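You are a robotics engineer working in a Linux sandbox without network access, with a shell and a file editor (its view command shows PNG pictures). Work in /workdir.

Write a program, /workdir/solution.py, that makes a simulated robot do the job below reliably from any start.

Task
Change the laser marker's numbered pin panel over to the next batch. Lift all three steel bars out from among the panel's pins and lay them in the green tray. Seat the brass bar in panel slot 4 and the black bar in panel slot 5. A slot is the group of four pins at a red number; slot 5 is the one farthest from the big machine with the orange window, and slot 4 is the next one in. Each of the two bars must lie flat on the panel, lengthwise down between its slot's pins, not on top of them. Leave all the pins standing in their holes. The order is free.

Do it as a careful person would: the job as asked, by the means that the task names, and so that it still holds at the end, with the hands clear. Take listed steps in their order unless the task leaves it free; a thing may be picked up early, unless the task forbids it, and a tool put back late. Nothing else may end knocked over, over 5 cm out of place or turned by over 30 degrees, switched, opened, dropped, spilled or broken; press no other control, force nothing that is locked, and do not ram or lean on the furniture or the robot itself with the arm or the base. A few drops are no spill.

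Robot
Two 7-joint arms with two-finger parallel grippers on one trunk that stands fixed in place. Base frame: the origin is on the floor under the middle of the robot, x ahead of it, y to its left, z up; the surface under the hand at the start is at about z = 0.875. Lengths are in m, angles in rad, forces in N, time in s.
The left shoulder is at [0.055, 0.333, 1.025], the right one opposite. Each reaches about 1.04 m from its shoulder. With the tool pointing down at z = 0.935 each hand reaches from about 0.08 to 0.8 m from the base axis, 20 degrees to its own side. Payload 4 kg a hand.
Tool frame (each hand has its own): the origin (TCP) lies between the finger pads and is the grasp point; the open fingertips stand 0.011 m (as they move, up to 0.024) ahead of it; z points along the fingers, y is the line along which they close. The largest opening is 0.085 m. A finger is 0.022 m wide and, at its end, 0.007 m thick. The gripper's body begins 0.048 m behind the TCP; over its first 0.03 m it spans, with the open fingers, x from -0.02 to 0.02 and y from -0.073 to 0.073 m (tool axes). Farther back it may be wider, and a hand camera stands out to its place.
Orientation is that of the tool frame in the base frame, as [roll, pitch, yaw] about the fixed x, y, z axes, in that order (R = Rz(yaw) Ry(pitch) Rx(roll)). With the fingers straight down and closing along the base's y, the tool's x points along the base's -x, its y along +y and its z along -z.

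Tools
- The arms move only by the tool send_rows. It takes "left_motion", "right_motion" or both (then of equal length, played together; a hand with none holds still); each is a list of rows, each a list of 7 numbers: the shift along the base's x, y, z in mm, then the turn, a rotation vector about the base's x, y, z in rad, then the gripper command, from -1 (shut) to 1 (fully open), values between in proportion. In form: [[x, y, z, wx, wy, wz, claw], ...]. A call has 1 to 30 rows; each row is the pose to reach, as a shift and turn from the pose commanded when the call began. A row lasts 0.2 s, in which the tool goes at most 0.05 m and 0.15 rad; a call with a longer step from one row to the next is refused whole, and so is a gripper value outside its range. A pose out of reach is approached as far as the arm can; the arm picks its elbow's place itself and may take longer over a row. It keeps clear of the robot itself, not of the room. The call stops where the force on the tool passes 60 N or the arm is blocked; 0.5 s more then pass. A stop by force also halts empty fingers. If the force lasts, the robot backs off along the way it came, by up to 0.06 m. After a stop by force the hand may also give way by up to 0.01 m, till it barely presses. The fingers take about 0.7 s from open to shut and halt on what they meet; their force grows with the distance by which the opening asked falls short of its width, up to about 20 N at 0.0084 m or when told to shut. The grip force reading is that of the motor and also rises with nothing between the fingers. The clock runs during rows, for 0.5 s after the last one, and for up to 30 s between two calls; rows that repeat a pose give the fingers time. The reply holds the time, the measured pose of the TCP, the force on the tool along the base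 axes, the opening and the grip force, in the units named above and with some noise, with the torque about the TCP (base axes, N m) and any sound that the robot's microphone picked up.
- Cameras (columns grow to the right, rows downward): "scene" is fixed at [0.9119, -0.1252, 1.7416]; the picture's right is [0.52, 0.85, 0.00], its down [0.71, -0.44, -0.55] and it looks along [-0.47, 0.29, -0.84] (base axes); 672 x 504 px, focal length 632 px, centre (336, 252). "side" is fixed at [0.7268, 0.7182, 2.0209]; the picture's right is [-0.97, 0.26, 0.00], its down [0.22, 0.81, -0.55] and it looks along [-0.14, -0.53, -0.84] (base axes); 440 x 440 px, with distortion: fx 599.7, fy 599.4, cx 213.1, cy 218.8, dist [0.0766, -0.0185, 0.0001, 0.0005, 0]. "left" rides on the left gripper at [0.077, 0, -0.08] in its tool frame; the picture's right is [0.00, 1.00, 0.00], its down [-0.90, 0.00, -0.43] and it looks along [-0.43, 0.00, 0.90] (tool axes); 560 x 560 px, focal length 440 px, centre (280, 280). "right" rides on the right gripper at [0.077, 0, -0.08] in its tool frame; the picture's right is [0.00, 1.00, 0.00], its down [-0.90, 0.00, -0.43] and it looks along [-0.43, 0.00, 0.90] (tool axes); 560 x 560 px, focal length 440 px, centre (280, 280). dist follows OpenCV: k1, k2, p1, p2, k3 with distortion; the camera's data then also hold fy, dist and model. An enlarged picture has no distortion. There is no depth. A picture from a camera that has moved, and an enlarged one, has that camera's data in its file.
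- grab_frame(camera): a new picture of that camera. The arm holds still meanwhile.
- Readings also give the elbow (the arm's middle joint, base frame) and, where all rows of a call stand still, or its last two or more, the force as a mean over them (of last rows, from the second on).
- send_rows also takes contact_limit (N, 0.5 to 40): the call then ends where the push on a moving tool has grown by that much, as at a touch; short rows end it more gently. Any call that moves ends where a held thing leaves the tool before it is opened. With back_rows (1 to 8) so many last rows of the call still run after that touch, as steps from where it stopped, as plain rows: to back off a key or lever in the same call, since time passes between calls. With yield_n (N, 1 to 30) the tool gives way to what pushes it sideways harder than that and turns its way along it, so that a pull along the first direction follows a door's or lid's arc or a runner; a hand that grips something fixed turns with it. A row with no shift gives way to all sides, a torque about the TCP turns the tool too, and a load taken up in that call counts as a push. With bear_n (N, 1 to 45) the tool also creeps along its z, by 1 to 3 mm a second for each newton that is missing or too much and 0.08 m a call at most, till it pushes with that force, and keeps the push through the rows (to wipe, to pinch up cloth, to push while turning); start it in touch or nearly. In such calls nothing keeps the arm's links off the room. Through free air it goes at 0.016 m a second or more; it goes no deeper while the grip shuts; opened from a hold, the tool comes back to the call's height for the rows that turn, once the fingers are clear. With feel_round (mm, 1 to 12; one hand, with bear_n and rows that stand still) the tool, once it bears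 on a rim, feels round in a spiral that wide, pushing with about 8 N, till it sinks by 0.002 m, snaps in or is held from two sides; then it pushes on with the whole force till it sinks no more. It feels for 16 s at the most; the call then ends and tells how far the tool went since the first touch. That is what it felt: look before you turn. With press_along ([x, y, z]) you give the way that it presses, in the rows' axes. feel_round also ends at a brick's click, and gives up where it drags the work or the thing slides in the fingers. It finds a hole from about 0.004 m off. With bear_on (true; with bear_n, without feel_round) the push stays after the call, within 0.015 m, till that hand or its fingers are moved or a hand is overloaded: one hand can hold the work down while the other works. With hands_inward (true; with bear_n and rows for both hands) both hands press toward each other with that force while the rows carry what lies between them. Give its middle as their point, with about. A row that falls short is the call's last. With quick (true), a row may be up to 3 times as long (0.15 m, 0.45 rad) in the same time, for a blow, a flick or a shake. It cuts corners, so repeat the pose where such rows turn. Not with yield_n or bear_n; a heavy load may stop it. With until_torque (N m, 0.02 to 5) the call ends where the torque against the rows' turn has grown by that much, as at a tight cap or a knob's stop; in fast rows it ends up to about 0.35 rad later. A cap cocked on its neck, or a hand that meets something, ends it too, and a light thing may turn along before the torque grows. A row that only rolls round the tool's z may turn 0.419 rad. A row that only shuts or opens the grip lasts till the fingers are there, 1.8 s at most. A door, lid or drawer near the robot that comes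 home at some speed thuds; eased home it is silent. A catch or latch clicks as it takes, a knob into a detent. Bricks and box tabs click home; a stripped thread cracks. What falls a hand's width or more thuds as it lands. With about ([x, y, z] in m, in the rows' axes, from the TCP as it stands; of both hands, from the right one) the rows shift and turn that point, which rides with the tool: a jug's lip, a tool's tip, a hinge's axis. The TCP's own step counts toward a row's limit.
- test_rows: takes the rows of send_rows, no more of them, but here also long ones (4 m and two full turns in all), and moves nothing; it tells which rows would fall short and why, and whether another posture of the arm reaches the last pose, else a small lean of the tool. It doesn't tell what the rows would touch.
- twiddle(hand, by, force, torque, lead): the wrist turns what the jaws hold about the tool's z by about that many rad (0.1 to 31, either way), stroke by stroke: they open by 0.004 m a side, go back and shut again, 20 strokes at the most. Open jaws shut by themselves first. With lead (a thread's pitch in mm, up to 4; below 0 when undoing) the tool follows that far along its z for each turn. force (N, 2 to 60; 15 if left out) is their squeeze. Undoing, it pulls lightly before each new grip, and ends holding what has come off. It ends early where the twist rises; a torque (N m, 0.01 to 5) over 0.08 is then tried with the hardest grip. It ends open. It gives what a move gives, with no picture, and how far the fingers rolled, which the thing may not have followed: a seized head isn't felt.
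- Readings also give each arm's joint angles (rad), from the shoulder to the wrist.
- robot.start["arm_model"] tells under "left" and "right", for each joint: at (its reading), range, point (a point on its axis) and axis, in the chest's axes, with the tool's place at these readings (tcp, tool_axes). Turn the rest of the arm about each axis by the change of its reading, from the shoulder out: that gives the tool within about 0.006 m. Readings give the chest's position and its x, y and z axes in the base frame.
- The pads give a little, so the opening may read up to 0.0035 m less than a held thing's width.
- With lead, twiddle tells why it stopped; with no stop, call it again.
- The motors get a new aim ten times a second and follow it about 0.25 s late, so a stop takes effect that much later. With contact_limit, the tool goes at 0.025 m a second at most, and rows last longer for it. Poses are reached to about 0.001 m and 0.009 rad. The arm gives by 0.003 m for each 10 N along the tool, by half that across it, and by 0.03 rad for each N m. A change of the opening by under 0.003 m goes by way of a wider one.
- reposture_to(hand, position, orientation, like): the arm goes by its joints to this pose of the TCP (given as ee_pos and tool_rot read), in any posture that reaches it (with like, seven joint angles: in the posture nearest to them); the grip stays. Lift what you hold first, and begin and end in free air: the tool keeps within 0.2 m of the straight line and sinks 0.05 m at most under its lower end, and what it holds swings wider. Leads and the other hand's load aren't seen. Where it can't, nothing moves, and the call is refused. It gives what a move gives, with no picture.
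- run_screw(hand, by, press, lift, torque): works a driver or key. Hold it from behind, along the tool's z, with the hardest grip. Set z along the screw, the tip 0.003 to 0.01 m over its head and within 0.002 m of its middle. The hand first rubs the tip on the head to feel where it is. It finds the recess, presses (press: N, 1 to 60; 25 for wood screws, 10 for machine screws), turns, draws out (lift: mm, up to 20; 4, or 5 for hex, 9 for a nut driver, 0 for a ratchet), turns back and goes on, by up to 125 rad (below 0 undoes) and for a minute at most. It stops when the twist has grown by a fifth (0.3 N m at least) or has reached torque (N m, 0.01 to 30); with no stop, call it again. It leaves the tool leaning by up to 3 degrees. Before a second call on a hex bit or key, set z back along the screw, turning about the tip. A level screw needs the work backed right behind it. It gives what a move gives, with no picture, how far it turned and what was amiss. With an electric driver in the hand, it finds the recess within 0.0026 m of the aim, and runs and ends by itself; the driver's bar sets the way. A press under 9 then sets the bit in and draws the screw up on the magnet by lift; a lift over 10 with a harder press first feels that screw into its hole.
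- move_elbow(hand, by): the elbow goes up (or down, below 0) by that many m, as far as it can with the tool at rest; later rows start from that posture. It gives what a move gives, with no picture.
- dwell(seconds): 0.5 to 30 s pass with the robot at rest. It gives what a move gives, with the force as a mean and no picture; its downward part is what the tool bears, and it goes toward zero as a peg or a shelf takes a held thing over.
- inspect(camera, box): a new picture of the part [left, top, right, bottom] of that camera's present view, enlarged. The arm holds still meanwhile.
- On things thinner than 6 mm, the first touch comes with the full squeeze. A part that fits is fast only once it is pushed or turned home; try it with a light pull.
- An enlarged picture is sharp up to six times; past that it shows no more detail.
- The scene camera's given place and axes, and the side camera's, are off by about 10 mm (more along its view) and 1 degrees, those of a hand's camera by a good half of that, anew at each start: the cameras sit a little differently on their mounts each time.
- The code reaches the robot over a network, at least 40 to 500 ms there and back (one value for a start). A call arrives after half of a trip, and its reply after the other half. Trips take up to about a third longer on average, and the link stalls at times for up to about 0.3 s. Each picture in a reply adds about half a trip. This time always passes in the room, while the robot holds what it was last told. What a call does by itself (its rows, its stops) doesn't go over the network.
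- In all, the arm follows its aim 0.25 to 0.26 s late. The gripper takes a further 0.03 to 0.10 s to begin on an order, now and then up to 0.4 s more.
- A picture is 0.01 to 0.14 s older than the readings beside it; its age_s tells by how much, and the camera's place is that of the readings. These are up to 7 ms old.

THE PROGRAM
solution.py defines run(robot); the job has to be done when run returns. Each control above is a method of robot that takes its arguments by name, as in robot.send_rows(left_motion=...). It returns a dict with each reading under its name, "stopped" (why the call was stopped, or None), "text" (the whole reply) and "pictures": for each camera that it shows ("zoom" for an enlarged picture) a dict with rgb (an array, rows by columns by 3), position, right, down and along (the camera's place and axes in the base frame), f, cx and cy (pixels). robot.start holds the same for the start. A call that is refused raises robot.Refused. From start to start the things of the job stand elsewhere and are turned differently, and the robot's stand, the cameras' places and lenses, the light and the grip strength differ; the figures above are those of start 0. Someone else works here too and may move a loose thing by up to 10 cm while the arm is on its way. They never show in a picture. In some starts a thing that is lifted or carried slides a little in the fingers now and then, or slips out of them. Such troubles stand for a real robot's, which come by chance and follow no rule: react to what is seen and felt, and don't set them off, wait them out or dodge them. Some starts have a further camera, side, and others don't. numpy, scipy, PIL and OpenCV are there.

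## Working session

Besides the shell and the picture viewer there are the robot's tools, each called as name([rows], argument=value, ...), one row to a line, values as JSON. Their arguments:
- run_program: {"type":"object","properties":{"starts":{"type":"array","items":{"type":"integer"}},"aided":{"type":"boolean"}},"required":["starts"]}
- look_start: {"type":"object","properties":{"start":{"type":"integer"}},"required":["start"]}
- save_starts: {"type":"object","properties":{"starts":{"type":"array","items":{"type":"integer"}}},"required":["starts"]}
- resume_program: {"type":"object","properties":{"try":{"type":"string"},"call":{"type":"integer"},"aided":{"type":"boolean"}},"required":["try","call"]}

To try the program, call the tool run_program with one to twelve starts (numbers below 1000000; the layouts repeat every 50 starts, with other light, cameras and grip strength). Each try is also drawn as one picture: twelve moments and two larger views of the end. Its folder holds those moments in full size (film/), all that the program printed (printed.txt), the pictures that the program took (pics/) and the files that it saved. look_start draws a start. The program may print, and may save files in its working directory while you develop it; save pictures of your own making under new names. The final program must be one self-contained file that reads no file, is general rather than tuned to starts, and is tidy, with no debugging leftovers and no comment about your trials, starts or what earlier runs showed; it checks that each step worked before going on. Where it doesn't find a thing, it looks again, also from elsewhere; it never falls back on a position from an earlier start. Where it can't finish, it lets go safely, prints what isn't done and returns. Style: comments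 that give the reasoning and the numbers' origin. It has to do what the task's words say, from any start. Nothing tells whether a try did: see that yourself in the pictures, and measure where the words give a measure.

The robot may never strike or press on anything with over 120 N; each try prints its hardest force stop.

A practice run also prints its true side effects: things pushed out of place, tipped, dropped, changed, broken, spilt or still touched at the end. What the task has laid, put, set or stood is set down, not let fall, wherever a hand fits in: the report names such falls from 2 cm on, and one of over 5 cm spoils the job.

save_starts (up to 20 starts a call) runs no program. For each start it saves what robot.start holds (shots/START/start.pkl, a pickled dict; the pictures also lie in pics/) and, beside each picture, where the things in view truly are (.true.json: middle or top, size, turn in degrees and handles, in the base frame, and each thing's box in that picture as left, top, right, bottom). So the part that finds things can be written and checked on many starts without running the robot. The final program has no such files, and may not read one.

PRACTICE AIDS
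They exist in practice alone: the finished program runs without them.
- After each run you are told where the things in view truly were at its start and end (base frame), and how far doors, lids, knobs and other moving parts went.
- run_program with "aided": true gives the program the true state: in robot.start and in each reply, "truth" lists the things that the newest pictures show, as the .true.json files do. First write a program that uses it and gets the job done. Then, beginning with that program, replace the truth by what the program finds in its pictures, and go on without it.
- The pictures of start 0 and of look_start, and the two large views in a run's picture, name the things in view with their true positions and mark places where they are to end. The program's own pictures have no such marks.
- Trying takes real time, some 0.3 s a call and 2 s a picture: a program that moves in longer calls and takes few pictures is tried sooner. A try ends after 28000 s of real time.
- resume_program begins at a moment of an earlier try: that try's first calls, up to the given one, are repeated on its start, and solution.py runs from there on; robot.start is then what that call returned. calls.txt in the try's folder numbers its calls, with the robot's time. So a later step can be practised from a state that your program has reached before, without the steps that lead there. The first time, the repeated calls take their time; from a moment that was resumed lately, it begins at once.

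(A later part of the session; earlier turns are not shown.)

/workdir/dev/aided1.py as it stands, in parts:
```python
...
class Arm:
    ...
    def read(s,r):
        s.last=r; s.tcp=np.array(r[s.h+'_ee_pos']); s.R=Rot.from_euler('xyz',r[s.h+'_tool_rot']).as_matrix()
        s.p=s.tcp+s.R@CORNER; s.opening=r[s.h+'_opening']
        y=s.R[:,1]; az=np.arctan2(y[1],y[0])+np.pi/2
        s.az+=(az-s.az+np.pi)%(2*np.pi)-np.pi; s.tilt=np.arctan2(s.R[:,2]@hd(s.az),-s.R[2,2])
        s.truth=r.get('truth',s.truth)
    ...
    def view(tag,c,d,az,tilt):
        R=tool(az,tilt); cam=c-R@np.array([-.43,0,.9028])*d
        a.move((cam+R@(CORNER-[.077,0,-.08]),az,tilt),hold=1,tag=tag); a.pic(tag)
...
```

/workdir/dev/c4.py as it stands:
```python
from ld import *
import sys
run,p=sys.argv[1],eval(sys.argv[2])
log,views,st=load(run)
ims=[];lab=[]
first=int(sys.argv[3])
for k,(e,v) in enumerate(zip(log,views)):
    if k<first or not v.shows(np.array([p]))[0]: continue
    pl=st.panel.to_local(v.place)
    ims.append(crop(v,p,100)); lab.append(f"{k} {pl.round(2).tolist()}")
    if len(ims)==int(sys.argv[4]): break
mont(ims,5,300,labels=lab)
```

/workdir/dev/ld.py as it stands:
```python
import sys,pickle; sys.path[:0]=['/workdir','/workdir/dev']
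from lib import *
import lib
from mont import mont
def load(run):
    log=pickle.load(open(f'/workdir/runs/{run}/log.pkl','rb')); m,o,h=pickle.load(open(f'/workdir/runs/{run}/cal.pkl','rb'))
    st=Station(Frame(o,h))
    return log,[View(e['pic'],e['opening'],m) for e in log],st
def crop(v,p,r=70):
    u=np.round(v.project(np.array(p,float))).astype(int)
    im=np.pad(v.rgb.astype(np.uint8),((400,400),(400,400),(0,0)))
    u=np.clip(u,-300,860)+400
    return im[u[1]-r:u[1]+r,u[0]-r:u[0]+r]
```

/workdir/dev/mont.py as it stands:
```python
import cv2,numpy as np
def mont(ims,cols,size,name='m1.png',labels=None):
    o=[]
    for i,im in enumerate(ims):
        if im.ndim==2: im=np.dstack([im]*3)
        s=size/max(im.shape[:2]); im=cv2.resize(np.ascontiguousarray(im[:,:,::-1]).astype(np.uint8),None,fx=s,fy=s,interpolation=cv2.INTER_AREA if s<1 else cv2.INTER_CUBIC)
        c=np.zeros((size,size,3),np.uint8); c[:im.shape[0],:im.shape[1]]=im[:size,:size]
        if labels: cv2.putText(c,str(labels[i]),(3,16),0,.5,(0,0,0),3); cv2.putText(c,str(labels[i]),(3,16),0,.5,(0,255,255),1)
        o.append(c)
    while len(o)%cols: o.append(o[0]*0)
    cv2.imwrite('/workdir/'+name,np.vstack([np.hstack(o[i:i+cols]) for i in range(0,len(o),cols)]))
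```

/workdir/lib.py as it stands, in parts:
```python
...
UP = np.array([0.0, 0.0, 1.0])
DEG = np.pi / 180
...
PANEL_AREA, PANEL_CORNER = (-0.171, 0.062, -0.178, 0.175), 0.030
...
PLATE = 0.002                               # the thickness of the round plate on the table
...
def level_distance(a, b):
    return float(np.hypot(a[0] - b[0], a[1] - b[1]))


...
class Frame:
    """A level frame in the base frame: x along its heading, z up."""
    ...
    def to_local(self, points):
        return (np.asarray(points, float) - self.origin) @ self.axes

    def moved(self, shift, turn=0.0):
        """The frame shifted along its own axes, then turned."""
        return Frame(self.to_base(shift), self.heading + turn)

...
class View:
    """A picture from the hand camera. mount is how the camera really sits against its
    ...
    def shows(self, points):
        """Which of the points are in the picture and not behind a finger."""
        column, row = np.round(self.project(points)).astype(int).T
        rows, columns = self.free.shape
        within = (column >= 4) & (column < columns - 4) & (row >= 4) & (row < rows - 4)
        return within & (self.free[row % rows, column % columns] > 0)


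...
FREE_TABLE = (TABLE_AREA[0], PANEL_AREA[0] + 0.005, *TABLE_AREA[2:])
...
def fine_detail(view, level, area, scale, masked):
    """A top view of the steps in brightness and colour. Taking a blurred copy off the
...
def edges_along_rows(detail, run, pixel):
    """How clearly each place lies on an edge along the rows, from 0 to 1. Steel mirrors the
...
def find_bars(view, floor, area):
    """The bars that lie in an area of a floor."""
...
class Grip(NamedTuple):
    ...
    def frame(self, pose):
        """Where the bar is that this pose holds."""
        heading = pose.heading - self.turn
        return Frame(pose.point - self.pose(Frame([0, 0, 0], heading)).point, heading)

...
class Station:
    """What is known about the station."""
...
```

View /workdir/m1.png

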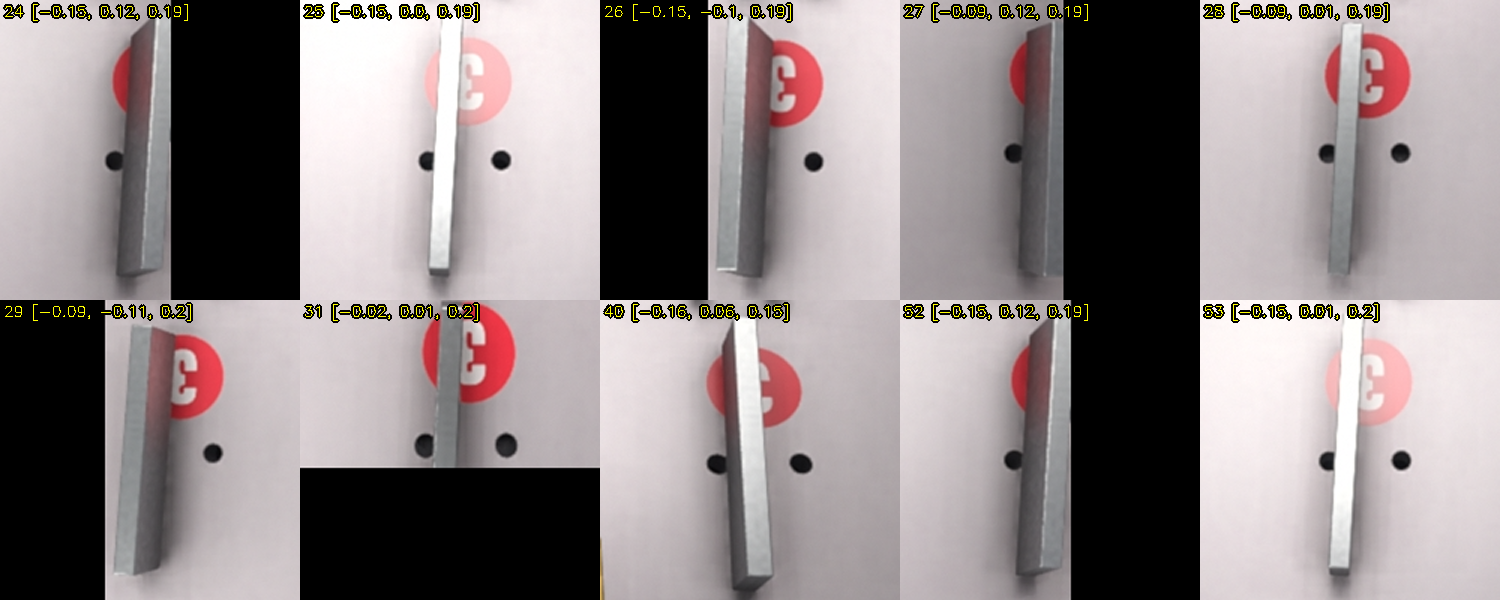

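```bash
cd /workdir/dev; python c4.py 021_start58 "[0.753,0.176,0.969]" 16 10; cd ..; grep -E "^# (survey|choose_plan|draw_free|measure_bar.*None|.*RAISED)|held thing" runs/021_start59/trace.txt | sed -E 's/^# //; s/([0-9]\.[0-9]{3})[0-9]/\1/g; s/, /,/g; s/tray F[^)]*\)//; s/F\(//g; s/ op0.*//' | cut -c1-230; tail -3 runs/021_start59/trace.txt | cut -c1-200
```

```text
survey [black[0.544,-0.022,0.877],45.0)r0.55 brass[0.473,0.047,0.877],45.0)r0.47 steel[0.690,0.213,0.962],45.0)r0.36 steel[0.788,0.109,0.962],45.0)r0.35 steel[0.737,0.160,0.962],45.0)r0.34] pending 5 -> None
choose_plan [steel[0.690,0.213,0.962],45.0)r0.36] -> [G(t0 a0 l46 o0.028) [0.399,-0.074,0.880],469.5) True]
choose_plan [steel[0.788,0.109,0.962],45.0)r0.35] -> [G(t0 a0 l46 o0.028) [0.354,-0.077,0.880],484.5) True]
43 105.8 send24 [0.626,-0.036,0.993] h45.0 l45.8
survey [black[0.544,-0.022,0.877],45.0)r0.58 steel[0.397,-0.075,0.880],110.0)r0.54 brass[0.473,0.046,0.877],45.0)r0.53 steel[0.722,0.050,0.962],45.0)r0.43 steel[0.736,0.159,0.962],45.0)r0.39] pending 4 -> None
choose_plan [steel[0.722,0.050,0.962],45.0)r0.43] -> [G(t0 a0 l46 o0.028) [0.353,-0.079,0.880],484.5) True]
choose_plan [steel[0.736,0.159,0.962],45.0)r0.39] -> [G(t0 a0 l46 o0.028) [0.308,-0.082,0.880],484.5) True]
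93 227.3 send24 [0.638,-0.010,0.995] h44.5 l46.4
survey [black[0.544,-0.022,0.877],45.0)r0.59 steel[0.397,-0.075,0.880],110.0)r0.56 brass[0.472,0.046,0.877],45.0)r0.55 steel[0.350,-0.079,0.880],125.0)r0.54 steel[0.679,0.083,0.962],210.0)r0.31] pending 3 -> None
choose_plan [steel[0.679,0.083,0.962],210.0)r0.31] -> [G(t180 a0 l46 o0.028) [0.308,-0.082,0.880],304.5) True]
132 332.8 send24 [0.633,-0.016,0.995] h40.6 l46.3
survey [black[0.544,-0.022,0.877],45.0)r0.58 steel[0.397,-0.075,0.880],110.0)r0.56 steel[0.350,-0.079,0.880],125.0)r0.54 brass[0.473,0.047,0.877],45.0)r0.53 steel[0.679,0.082,0.962],210.0)r0.29] pending 3 -> None
choose_plan [steel[0.679,0.082,0.962],210.0)r0.29] -> [G(t180 a0 l46 o0.028) [0.308,-0.082,0.880],304.5) True]
170 438.5 send24 [0.307,-0.083,0.909] h124.4 l45.9
survey [black[0.544,-0.022,0.877],45.0)r0.56 brass[0.473,0.047,0.877],45.0)r0.51 steel[0.351,-0.077,0.880],125.0)r0.51 steel[0.397,-0.073,0.880],110.0)r0.51 steel[0.313,-0.076,0.880],130.0)r0.36] pending 3 -> None
choose_plan [steel[0.313,-0.076,0.880],130.0)r0.36] -> [G(t180 a0.016 l12 o0.018) [0.307,-0.081,0.880],274.5) True]
survey [black[0.544,-0.022,0.877],45.0)r0.53 steel[0.397,-0.075,0.880],110.0)r0.52 steel[0.351,-0.077,0.880],125.0)r0.48 brass[0.473,0.047,0.877],45.0)r0.47 steel[0.394,0.018,0.877],130.0)r0.38] pending 3 -> None
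choose_plan [steel[0.394,0.018,0.877],130.0)r0.38] -> [G(t0 a0 l46 o0.028) [0.307,-0.081,0.880],484.5) True]
survey [black[0.543,-0.022,0.877],45.0)r0.54 brass[0.473,0.047,0.877],45.0)r0.53 steel[0.351,-0.077,0.880],125.0)r0.50 steel[0.396,-0.074,0.880],110.0)r0.49 steel[0.385,0.009,0.877],135.0)r0.39] pending 3 -> None
choose_plan [steel[0.385,0.009,0.877],135.0)r0.39] -> [G(t0 a0 l46 o0.028) [0.307,-0.081,0.880],484.5) True]
choose_plan [black[0.543,-0.022,0.877],45.0)r0.54] -> [G(t0 a0 l46 o0.028) [0.636,0.261,0.962],45.0) True]
choose_plan [brass[0.473,0.047,0.877],45.0)r0.53] -> [G(t0 a0 l46 o0.028) [0.687,0.210,0.962],45.0) True]
269 674.9 send12 [0.473,0.049,0.890] h45.2 l46.3
aim_at_slot RAISED Setback('stopped in row 1 (right hand): the held thing left the tool; the commanded pose is now the measured one')
survey [steel[0.307,-0.081,0.880],125.0)r0.55 steel[0.352,-0.077,0.880],125.0)r0.52 steel[0.398,-0.074,0.880],110.0)r0.50 black[0.636,0.262,0.962],45.0)r0.45 brass[0.473,0.047,0.877],45.0)r0.41] pending 1 -> None
choose_plan [brass[0.473,0.047,0.877],45.0)r0.41] -> [G(t0 a0 l46 o0.028) [0.687,0.210,0.962],45.0) True]
290 727.5 send12 [0.503,0.068,0.948] h44.8 l46.0
aim_at_slot RAISED Setback('stopped in row 5 (right hand): the held thing left the tool; the commanded pose is now the measured one')
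survey [steel[0.397,-0.075,0.880],110.0)r0.55 steel[0.308,-0.082,0.880],125.0)r0.55 steel[0.351,-0.078,0.880],125.0)r0.53 black[0.636,0.262,0.962],45.0)r0.48 brass[0.482,0.046,0.877],50.0)r0.28] pending 1 -> None
choose_plan [brass[0.482,0.046,0.877],50.0)r0.28] -> [G(t0 a0 l46 o0.028) [0.687,0.210,0.962],45.0) True]
survey [steel[0.307,-0.081,0.880],125.0)r0.56 steel[0.352,-0.077,0.880],125.0)r0.53 steel[0.398,-0.073,0.880],110.0)r0.53 brass[0.471,0.050,0.877],45.0)r0.51 black[0.636,0.262,0.962],45.0)r0.49] pending 1 -> None
choose_plan [brass[0.471,0.050,0.877],45.0)r0.51] -> [G(t0 a0 l46 o0.028) [0.687,0.210,0.962],45.0) True]
survey [steel[0.307,-0.081,0.880],125.0)r0.53 steel[0.351,-0.077,0.880],125.0)r0.51 steel[0.397,-0.073,0.880],110.0)r0.49 black[0.636,0.262,0.962],45.0)r0.49 brass[0.686,0.212,0.962],45.0)r0.43] pending 0 -> None
362 pic 106
# survey tray F([0.3549, -0.0778, 0.8753],184.5)[steelF([0.3076, -0.0813, 0.8803],125.0)r0.53 steelF([0.3514, -0.0771, 0.8803],125.0)r0.51 steelF([0.3974, -0.0736, 0.8803],110.0)r0.49 blackF([0.6366, 
363 920.0 send3 [0.4007, -0.1764, 1.112] h44.9 l24.7 op0.0851 g0.1 F[-0.4, 0.1, 0.3] j[0.9, -0.2, 0.5, 1.8, -0.1, 1.1, 0.5] 
```

View /workdir/m1.png

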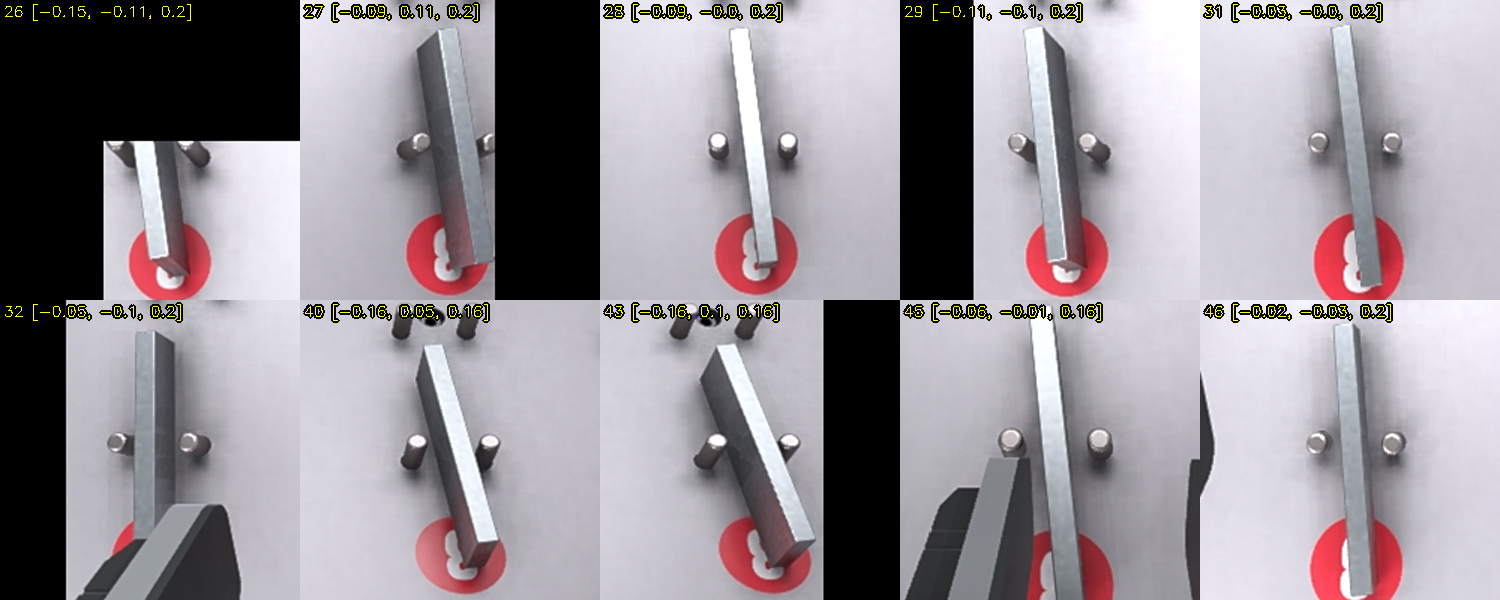

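View /workdir/runs/021_start59/film.png

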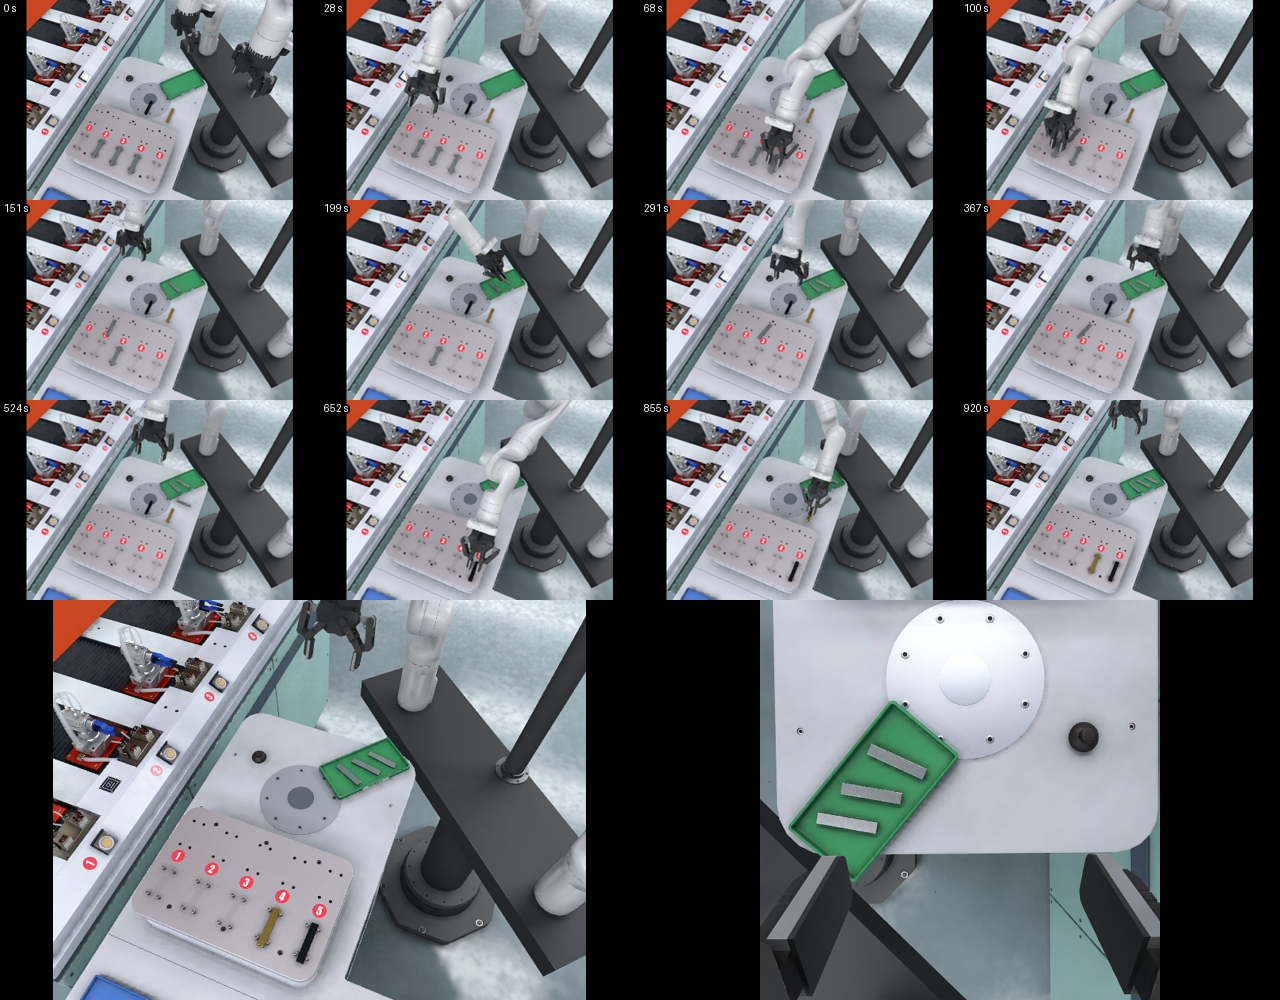

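```bash
cd /workdir/dev && cat > d1.py <<'EOF'
"""Dataset of survey views with the true bars (aided runs, or hand-given)."""
from ld import *
import glob,os,collections
DS=[]
def add(run,k,e,m,st,bars):
    DS.append(dict(run=run,k=k,pic=e['pic'],opening=e['opening'],mount=m,panel=(st.panel.origin,st.panel.heading),bars=bars))
cnt=collections.Counter()
for f in sorted(glob.glob('/workdir/runs/01[1256]*/log.pkl')):
    run=os.path.basename(os.path.dirname(f))
    log=pickle.load(open(f,'rb')); m,o,h=pickle.load(open(f'/workdir/runs/{run}/cal.pkl','rb')); st=Station(Frame(o,h))
    for k,e in enumerate(log):
        if k<6 or not e['truth']: continue
        T=[t for t in e['truth'] if t['name'].endswith('bar')]
        odd=[t for t in T if t['tilt']>1]
        for t in odd: cnt[(run,t['name'][:5],tuple(np.round(t['centre'],2)),t['tilt'],tuple(t['foot_top_z']),t['yaw'])]+=1
for k,v in cnt.items(): print(k[0],k[1],[float(x) for x in k[2]],k[3:],v)
EOF
python d1.py
```

```text
011_start14 steel [0.56, 0.0, 0.88] (3, (0.875, 0.885), 172.0) 16
011_start14 steel [0.6, -0.15, 0.92] (3, (0.911, 0.92), 147.0) 1
011_start14 brass [0.56, -0.0, 0.88] (4, (0.875, 0.884), 135.0) 5
011_start14 brass [0.63, 0.05, 1.0] (3, (0.993, 1.002), 135.0) 1
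011_start19 steel [0.59, -0.11, 0.89] (81, (0.881, 0.904), 133.0) 57
011_start19 steel [0.58, -0.03, 0.92] (90, (0.909, 0.933), 178.0) 1
011_start19 steel [0.58, -0.02, 0.88] (90, (0.877, 0.89), -159.0) 15
011_start19 steel [0.57, -0.03, 0.92] (90, (0.909, 0.923), -125.0) 1
011_start19 steel [0.56, -0.02, 0.88] (180, (0.877, 0.883), -2.0) 15
011_start19 steel [0.62, -0.12, 0.91] (180, (0.908, 0.915), -138.0) 1
011_start19 steel [0.59, -0.15, 0.88] (2, (0.879, 0.887), 42.0) 60
011_start19 steel [0.62, -0.12, 0.88] (178, (0.879, 0.887), -138.0) 60
011_start19 steel [0.66, -0.09, 0.88] (2, (0.879, 0.887), -167.0) 60
011_start19 brass [0.52, 0.03, 0.91] (2, (0.907, 0.916), 135.0) 1
011_start19 brass [0.52, 0.03, 0.91] (3, (0.906, 0.916), 135.0) 1
011_start19 brass [0.52, 0.03, 0.88] (4, (0.875, 0.885), 135.0) 14
011_start19 black [0.56, 0.13, 0.99] (2, (0.989, 0.997), 135.0) 1
011_start19 brass [0.6, 0.09, 1.0] (3, (0.992, 1.001), 135.0) 1
011_start2 steel [0.46, -0.15, 0.88] (2, (0.88, 0.888), -170.0) 6
011_start2 steel [0.47, -0.14, 0.91] (2, (0.909, 0.916), -174.0) 1
011_start2 brass [0.48, 0.09, 0.88] (180, (0.875, 0.881), -12.0) 8
011_start2 brass [0.59, 0.09, 1.0] (180, (0.994, 1.001), -45.0) 1
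011_start2 brass [0.69, 0.21, 0.96] (180, (0.962, 0.968), -45.0) 5
011_start20 steel [0.45, 0.0, 0.89] (7, (0.879, 0.894), 64.0) 6
011_start20 steel [0.45, 0.0, 0.89] (7, (0.879, 0.894), 65.0) 13
011_start20 steel [0.45, 0.0, 0.89] (7, (0.879, 0.894), 66.0) 2
011_start20 steel [0.43, 0.01, 0.92] (7, (0.909, 0.923), 60.0) 1
011_start20 black [0.71, 0.27, 0.97] (90, (0.962, 0.975), -46.0) 15
011_start20 black [0.61, 0.02, 0.92] (90, (0.909, 0.923), -163.0) 1
011_start20 black [0.61, 0.01, 0.88] (90, (0.877, 0.89), -116.0) 59
011_start20 black [0.61, 0.02, 0.92] (90, (0.909, 0.922), 67.0) 1
011_start20 black [0.6, 0.02, 0.88] (180, (0.877, 0.883), -45.0) 5
011_start20 black [0.63, 0.12, 1.0] (180, (0.995, 1.002), -45.0) 1
011_start20 black [0.66, 0.18, 0.96] (180, (0.962, 0.968), -45.0) 15
011_start20 black [0.63, 0.13, 1.0] (180, (0.994, 1.0), -45.0) 1
011_start20 black [0.71, 0.26, 0.96] (180, (0.962, 0.968), -46.0) 1
011_start20 black [0.71, 0.26, 0.96] (180, (0.962, 0.968), -45.0) 4
011_start26 steel [0.68, 0.19, 0.97] (90, (0.962, 0.975), -24.0) 237
011_start26 steel [0.42, 0.1, 0.88] (180, (0.875, 0.881), 125.0) 108
011_start26 steel [0.38, -0.02, 0.91] (2, (0.909, 0.916), -143.0) 1
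011_start26 steel [0.43, -0.09, 0.91] (180, (0.904, 0.91), -174.0) 1
011_start26 steel [0.43, -0.09, 0.88] (179, (0.88, 0.887), 180.0) 15
011_start26 steel [0.43, -0.09, 0.91] (179, (0.909, 0.915), -173.0) 1
011_start26 steel [0.43, -0.09, 0.88] (179, (0.88, 0.887), -173.0) 67
011_start5 steel [0.61, -0.17, 0.88] (7, (0.875, 0.884), 135.0) 10
011_start5 steel [0.54, -0.25, 0.91] (2, (0.908, 0.915), 158.0) 1
012_start12 steel [0.62, -0.0, 0.88] (180, (0.877, 0.883), -39.0) 11
012_start12 steel [0.62, -0.0, 0.88] (180, (0.877, 0.883), -42.0) 5
012_start12 steel [0.39, 0.02, 0.91] (180, (0.91, 0.916), 30.0) 1
012_start12 steel [0.4, 0.02, 0.88] (179, (0.88, 0.886), 30.0) 35
012_start16 steel [0.58, 0.06, 0.88] (13, (0.875, 0.884), 77.0) 5
012_start16 steel [0.58, 0.07, 0.88] (11, (0.875, 0.883), 77.0) 5
012_start16 steel [0.4, 0.04, 0.91] (7, (0.907, 0.914), -131.0) 1
012_start16 black [0.67, 0.3, 0.97] (90, (0.962, 0.975), 121.0) 5
012_start16 black [0.57, 0.05, 0.92] (90, (0.91, 0.924), 76.0) 1
012_start23 steel [0.63, -0.06, 0.88] (90, (0.875, 0.888), -98.0) 105
012_start23 steel [0.47, 0.03, 0.88] (180, (0.875, 0.881), 128.0) 30
012_start23 steel [0.49, -0.15, 0.9] (176, (0.901, 0.908), -26.0) 1
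012_start23 steel [0.48, -0.15, 0.88] (179, (0.88, 0.887), -26.0) 100
012_start23 steel [0.48, -0.24, 0.89] (173, (0.88, 0.894), 7.0) 5
012_start23 steel [0.47, -0.22, 0.92] (173, (0.91, 0.924), 19.0) 1
012_start23 steel [0.47, -0.22, 0.88] (179, (0.879, 0.886), 19.0) 81
012_start23 steel [0.62, -0.07, 0.92] (90, (0.909, 0.922), 76.0) 1
012_start23 steel [0.52, -0.16, 0.89] (15, (0.88, 0.897), 163.0) 67
012_start23 steel [0.51, -0.2, 0.92] (14, (0.908, 0.924), -178.0) 1
012_start26 steel [0.76, 0.13, 0.97] (7, (0.962, 0.978), 165.0) 44
012_start26 steel [0.45, 0.03, 0.88] (180, (0.877, 0.883), 26.0) 57
012_start26 steel [0.41, -0.08, 0.92] (7, (0.914, 0.921), -128.0) 1
012_start26 steel [0.4, -0.02, 0.91] (2, (0.909, 0.916), 8.0) 1
012_start26 steel [0.36, -0.02, 0.91] (179, (0.908, 0.915), 38.0) 1
012_start26 steel [0.47, 0.05, 0.91] (179, (0.91, 0.916), -45.0) 1
012_start26 steel [0.46, 0.05, 0.88] (180, (0.877, 0.883), -44.0) 5
012_start26 steel [0.36, -0.02, 0.91] (180, (0.908, 0.914), 39.0) 1
012_start26 steel [0.36, -0.02, 0.88] (179, (0.879, 0.886), 39.0) 11
012_start7 steel [0.53, -0.27, 0.88] (180, (0.875, 0.881), 0.0) 20
012_start7 steel [0.54, 0.03, 0.88] (3, (0.875, 0.885), 175.0) 8
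012_start7 steel [0.34, 0.05, 0.91] (179, (0.907, 0.915), -58.0) 1
012_start7 steel [0.34, 0.05, 0.88] (179, (0.879, 0.886), -59.0) 10
012_start7 steel [0.36, 0.01, 0.91] (3, (0.908, 0.917), 122.0) 1
012_start7 steel [0.34, 0.05, 0.88] (179, (0.879, 0.886), -57.0) 18
012_start7 steel [0.52, 0.04, 0.88] (3, (0.875, 0.884), 179.0) 5
012_start7 steel [0.37, 0.02, 0.92] (3, (0.91, 0.92), 124.0) 1
015_start8 steel [0.69, 0.21, 0.97] (90, (0.962, 0.975), -111.0) 18
015_start8 steel [0.64, -0.02, 0.92] (90, (0.914, 0.927), 145.0) 1
015_start8 steel [0.64, -0.02, 0.88] (90, (0.877, 0.89), -7.0) 7
015_start8 steel [0.64, -0.02, 0.92] (90, (0.908, 0.922), -6.0) 1
015_start8 steel [0.64, -0.01, 0.88] (180, (0.877, 0.883), 134.0) 7
015_start8 steel [0.45, -0.06, 0.91] (179, (0.91, 0.917), -143.0) 1
015_start8 steel [0.45, -0.06, 0.88] (179, (0.88, 0.887), -143.0) 25
015_start8 steel [0.56, -0.1, 0.9] (2, (0.901, 0.908), -135.0) 1
015_start8 steel [0.45, -0.06, 0.88] (179, (0.881, 0.887), -143.0) 5
016_start29 steel [0.64, 0.17, 0.96] (180, (0.962, 0.968), -94.0) 12
016_start29 steel [0.36, 0.04, 0.91] (179, (0.909, 0.916), 37.0) 1
016_start29 steel [0.36, 0.04, 0.88] (180, (0.879, 0.885), 37.0) 20
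016_start6 steel [0.69, 0.13, 0.97] (90, (0.962, 0.975), 81.0) 55
016_start6 steel [0.55, -0.0, 0.92] (90, (0.909, 0.922), -87.0) 1
016_start6 steel [0.55, 0.01, 0.88] (3, (0.875, 0.884), 133.0) 5
016_start6 steel [0.39, -0.05, 0.92] (3, (0.911, 0.919), -168.0) 1
```

```bash
cd /workdir/dev && cat > d2.py <<'EOF'
"""Dataset: per view the picture and the true bars at rest."""
from ld import *
import glob,os
DS=[]
MAN={'021_start54':(16,[0.677,0.108,0.969]),'021_start58':(16,[0.753,0.176,0.969])}
def keep(run,k,e,m,st,bars,full):
    p=dict(e['pic']); 
    DS.append(dict(run=run,k=k,pic=p,opening=e['opening'],mount=m,panel=(st.panel.origin,st.panel.heading),bars=bars,full=full))
for f in sorted(glob.glob('/workdir/runs/01[1256]*/log.pkl'))+[f'/workdir/runs/{r}/log.pkl' for r in MAN]:
    run=os.path.basename(os.path.dirname(f))
    log=pickle.load(open(f,'rb')); m,o,h=pickle.load(open(f'/workdir/runs/{run}/cal.pkl','rb')); st=Station(Frame(o,h))
    seen=set()
    for k,e in enumerate(log):
        if k<6: continue
        if run in MAN:
            if k<MAN[run][0] or k>60: continue
            bars=[dict(kind='steel',c=np.array(MAN[run][1]),tilt=90,span=0.013)]; full=False
        else:
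            if not e['truth']: continue
            bars=[dict(kind=t['name'][:5],c=np.array(t['centre']),tilt=t['tilt'],span=t['foot_top_z'][1]-t['foot_top_z'][0]) for t in e['truth'] if t['name'].endswith('bar')]; full=True
        v=View(e['pic'],e['opening'],m); pl=st.panel.to_local(v.place)
        if e['opening']<0.08: continue
        odd=[b for b in bars if b['span']>0.0115 and v.shows(b['c'][None])[0]]
        key=(tuple(np.round(pl/0.03)),tuple(tuple(np.round(b['c'],2)) for b in odd))
        if key in seen: continue
        seen.add(key)
        if odd or (k%4==0): keep(run,k,e,m,st,bars,full)
pickle.dump(DS,open('/workdir/dev/ds.pkl','wb'))
print(len(DS),sum(any(b['span']>0.0115 for b in d['bars']) for d in DS))
EOF
python d2.py
cat > d3.py <<'EOF'
from ld import *
DS=pickle.load(open('ds.pkl','rb'))
def terms(view,level,turn):
    area,scale=(-0.07,0.07,-0.03,0.03),0.001
    pixel=(view.place[2]-level.origin[2])/view.focal/scale
    d=fine_detail(view,level.moved([0,0,0],turn),area,scale,True)
    sides=edges_along_rows(d,7,pixel); ends=edges_along_rows(cv2.transpose(d),3,pixel).T
    return d,sides,ends
ims=[]
for run,k,hd in (('021_start54',28,42),('021_start58',31,50),('021_start58',28,50),('021_start58',29,50)):
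    d=[d for d in DS if d['run']==run and d['k']==k][0]
    v=View(d['pic'],d['opening'],d['mount']); c=d['bars'][0]['c']
    lv=Frame([c[0],c[1],d['panel'][0][2]+.006],hd*DEG)
    det,s,e=terms(v,lv,0)
    ims+=[np.vstack([np.clip(det*600+128,0,255),np.dstack([s*255]*3),np.dstack([e*255]*3)])]
mont(ims,4,400)
EOF
python d3.py
```

```text
153 111
```

View /workdir/m1.png

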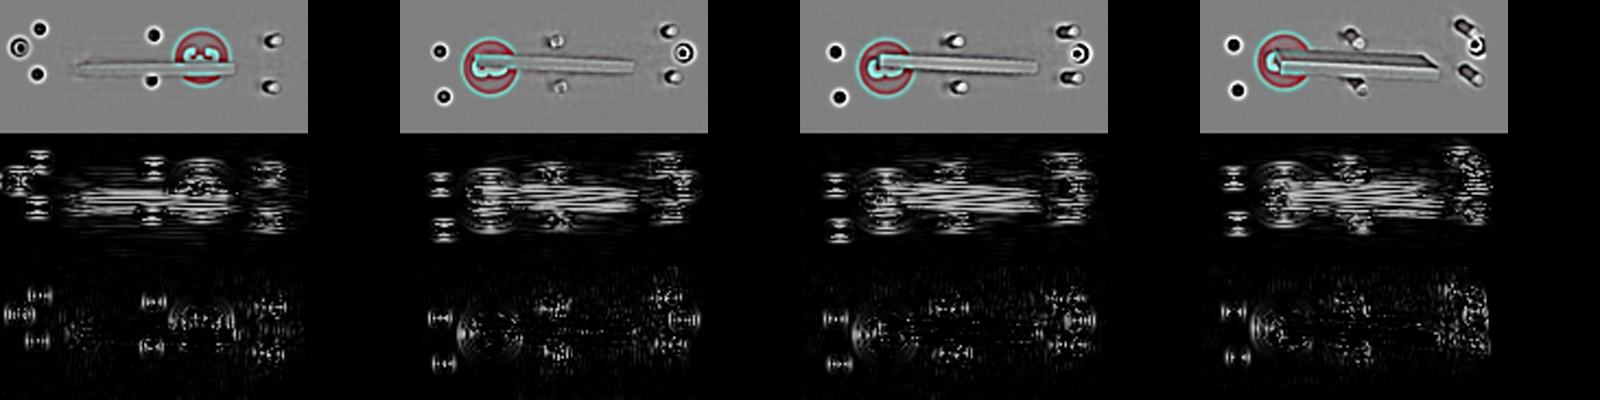

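```bash
cd /workdir/dev && cat > d4.py <<'EOF'
"""Add survey views of the unaided runs; bars that the old detector is sure of count as true."""
from ld import *
import glob,os,re
DS=pickle.load(open('ds.pkl','rb'))
def surveys(run):
    out=[];last=-1;pics=[]
    for l in open(f'/workdir/runs/{run}/trace.txt'):
        m=re.match(r'\d+ pic (\d+)',l)
        if m: pics.append(int(m[1]))
        if l.startswith('# survey'):
            bars=[dict(kind=k,c=np.array(eval(c))+[0,0,.003],tilt=0,span=.006) for k,c,r in re.findall(r'(steel|brass|black)F\((\[[^\]]*\]),[-0-9.]*\)r([0-9.]+)',l) if float(r)>.27]
            out.append((pics,bars))
        if l.startswith('#') and not l.startswith('# measure'): pics=[]
    return out
for d in DS:
    if not d['full']:
        for pics,bars in surveys(d['run']):
            if d['k'] in pics: d['bars']=d['bars']+bars; d['full']=True
DS=[d for d in DS if d['full']]
for f in sorted(glob.glob('/workdir/runs/0[12][18]_*/log.pkl')):
    run=os.path.basename(os.path.dirname(f))
    if run.startswith('011'): continue
    log=pickle.load(open(f,'rb')); m,o,h=pickle.load(open(f'/workdir/runs/{run}/cal.pkl','rb'))
    S=surveys(run)
    ks=[(k,S[0][1]) for k in S[0][0][:3]]+[(k,S[-1][1]) for k in S[-1][0][2:3] if len(S[-1][1])==5]
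    for k,bars in ks:
        e=log[k]; DS.append(dict(run=run,k=k,pic=dict(e['pic']),opening=e['opening'],mount=m,panel=(o,h),bars=bars,full=True))
pickle.dump(DS,open('ds2.pkl','wb')); print(len(DS))
EOF
python d4.py
cat > ev.py <<'EOF'
"""ev.py PATCH: rate the dataset with lib patched by the given file."""
from ld import *
import os,collections
from multiprocessing import Pool
cv2.setNumThreads(1)
if len(sys.argv)>1 and sys.argv[1]!='-': exec(open(sys.argv[1]).read(),lib.__dict__)
DS=pickle.load(open('ds2.pkl','rb'))
lib.FAINT_RATING=float(os.environ.get('F',0.1))
def one(i):
    d=DS[i]; v=View(d['pic'],d['opening'],d['mount']); st=Station(Frame(*d['panel'])); pl=st.panel.to_local(v.place)
    top=pl[0]>PANEL_AREA[0]
    floor,area=(st.panel,PANEL_AREA) if top else (st.table.moved(PLATE*UP),FREE_TABLE)
    found=lib.find_bars(v,floor,area)
    T=[b for b in d['bars'] if abs(b['c'][2]-floor.origin[2])<.02]
    out=[];used=set()
    for b in T:
        if not v.shows(b['c']+np.array([[x,y,0] for x in(-.02,.02) for y in (-.02,.02)])).all(): 
            used|={j for j,f in enumerate(found) if level_distance(f.frame.origin,b['c'])<.02}; continue
        near=[(f.rating,j) for j,f in enumerate(found) if level_distance(f.frame.origin,b['c'])<.011]
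        r,j=max(near+[(0,-1)]); used|={j for _,j in near}
        off=np.degrees(np.arctan2(level_distance(v.place,b['c']),v.place[2]-b['c'][2]))
        cls='edge' if abs(b['tilt']-90)<20 else 'tilt' if b['span']>.0115 else 'flat'
        out.append((cls,i,r,b['kind'],found[j].kind if j>=0 else '-',off,level_distance(found[j].frame.origin,b['c']) if j>=0 else 0,b['c']))
    for j,f in enumerate(found):
        if j not in used: out.append(('ghost',i,f.rating,'-',f.kind,0,min([level_distance(f.frame.origin,b['c']) for b in T]+[1]),f.frame.origin+[0,0,.006]))
    return out
if __name__=='__main__':
    with Pool(2) as p: R=sum(p.map(one,range(len(DS)),4),[])
    pickle.dump(R,open('ev.pkl','wb'))
    np.set_printoptions(precision=2,suppress=True,linewidth=200)
    for cls in ('flat','edge','tilt'):
        x=[r[2] for r in R if r[0]==cls]; print(cls,len(x),np.percentile(x,[0,2,10,25,50,90]),'wrong kind',sum(r[3]!=r[4] for r in R if r[0]==cls and r[2]>0),'err',np.percentile([r[6]*1000 for r in R if r[0]==cls and r[2]>0],[50,90,100]))
    g=sorted([r[2] for r in R if r[0]=='ghost'])[::-1]; print('ghost',len(g),np.array(g[:12]),'20th/50th',np.array(g[19:20]+g[49:50]))
    B=collections.defaultdict(list)
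    for r in R:
        if r[0] in('edge','tilt'): B[(r[0],DS[r[1]]['run'],r[3],tuple(np.round(r[7][:2],2).tolist()))].append(r[2])
    for k,x in sorted(B.items()): print(*k,np.array(sorted(x)[::-1]))
EOF
time python ev.py -
```

```text
231
flat 342 [0.   0.2  0.33 0.4  0.44 0.53] wrong kind 1 err [0.99 2.21 8.03]
edge 39 [0.   0.   0.   0.13 0.22 0.31] wrong kind 2 err [ 2.75  7.25 10.64]
tilt 8 [0.31 0.32 0.32 0.35 0.38 0.41] wrong kind 0 err [1.86 2.9  3.  ]
ghost 623 [0.21 0.21 0.21 0.2  0.2  0.2  0.2  0.2  0.2  0.2  0.2  0.19] 20th/50th [0.18 0.17]
edge 011_start19 steel (0.58, -0.02) [0.26 0.2  0.15 0.1 ]
edge 011_start19 steel (0.59, -0.11) [0.3  0.23 0.22 0.06 0.  ]
edge 011_start20 black (0.61, 0.01) [0.44 0.38 0.31 0.24]
edge 011_start20 black (0.71, 0.27) [0.26 0.26 0.14]
edge 011_start26 steel (0.68, 0.19) [0.12]
edge 012_start16 black (0.67, 0.3) [0.29]
edge 012_start23 steel (0.63, -0.06) [0.28 0.27 0.26 0.26 0.23]
edge 015_start8 steel (0.64, -0.02) [0.42 0.31 0.22]
edge 015_start8 steel (0.69, 0.21) [0.29]
edge 016_start6 steel (0.69, 0.13) [0.19 0.19 0.19 0.17 0.15]
edge 021_start54 steel (0.68, 0.11) [0.13 0.11 0.   0.  ]
edge 021_start58 steel (0.75, 0.18) [0 0 0]
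tilt 011_start20 steel (0.45, 0.0) [0.41]
tilt 012_start23 steel (0.48, -0.24) [0.38 0.35]
tilt 012_start23 steel (0.52, -0.16) [0.41 0.4  0.32 0.31]
tilt 012_start26 steel (0.76, 0.13) [0.38]
real	4m48.442s
user	8m54.470s
sys	0m25.281s
```

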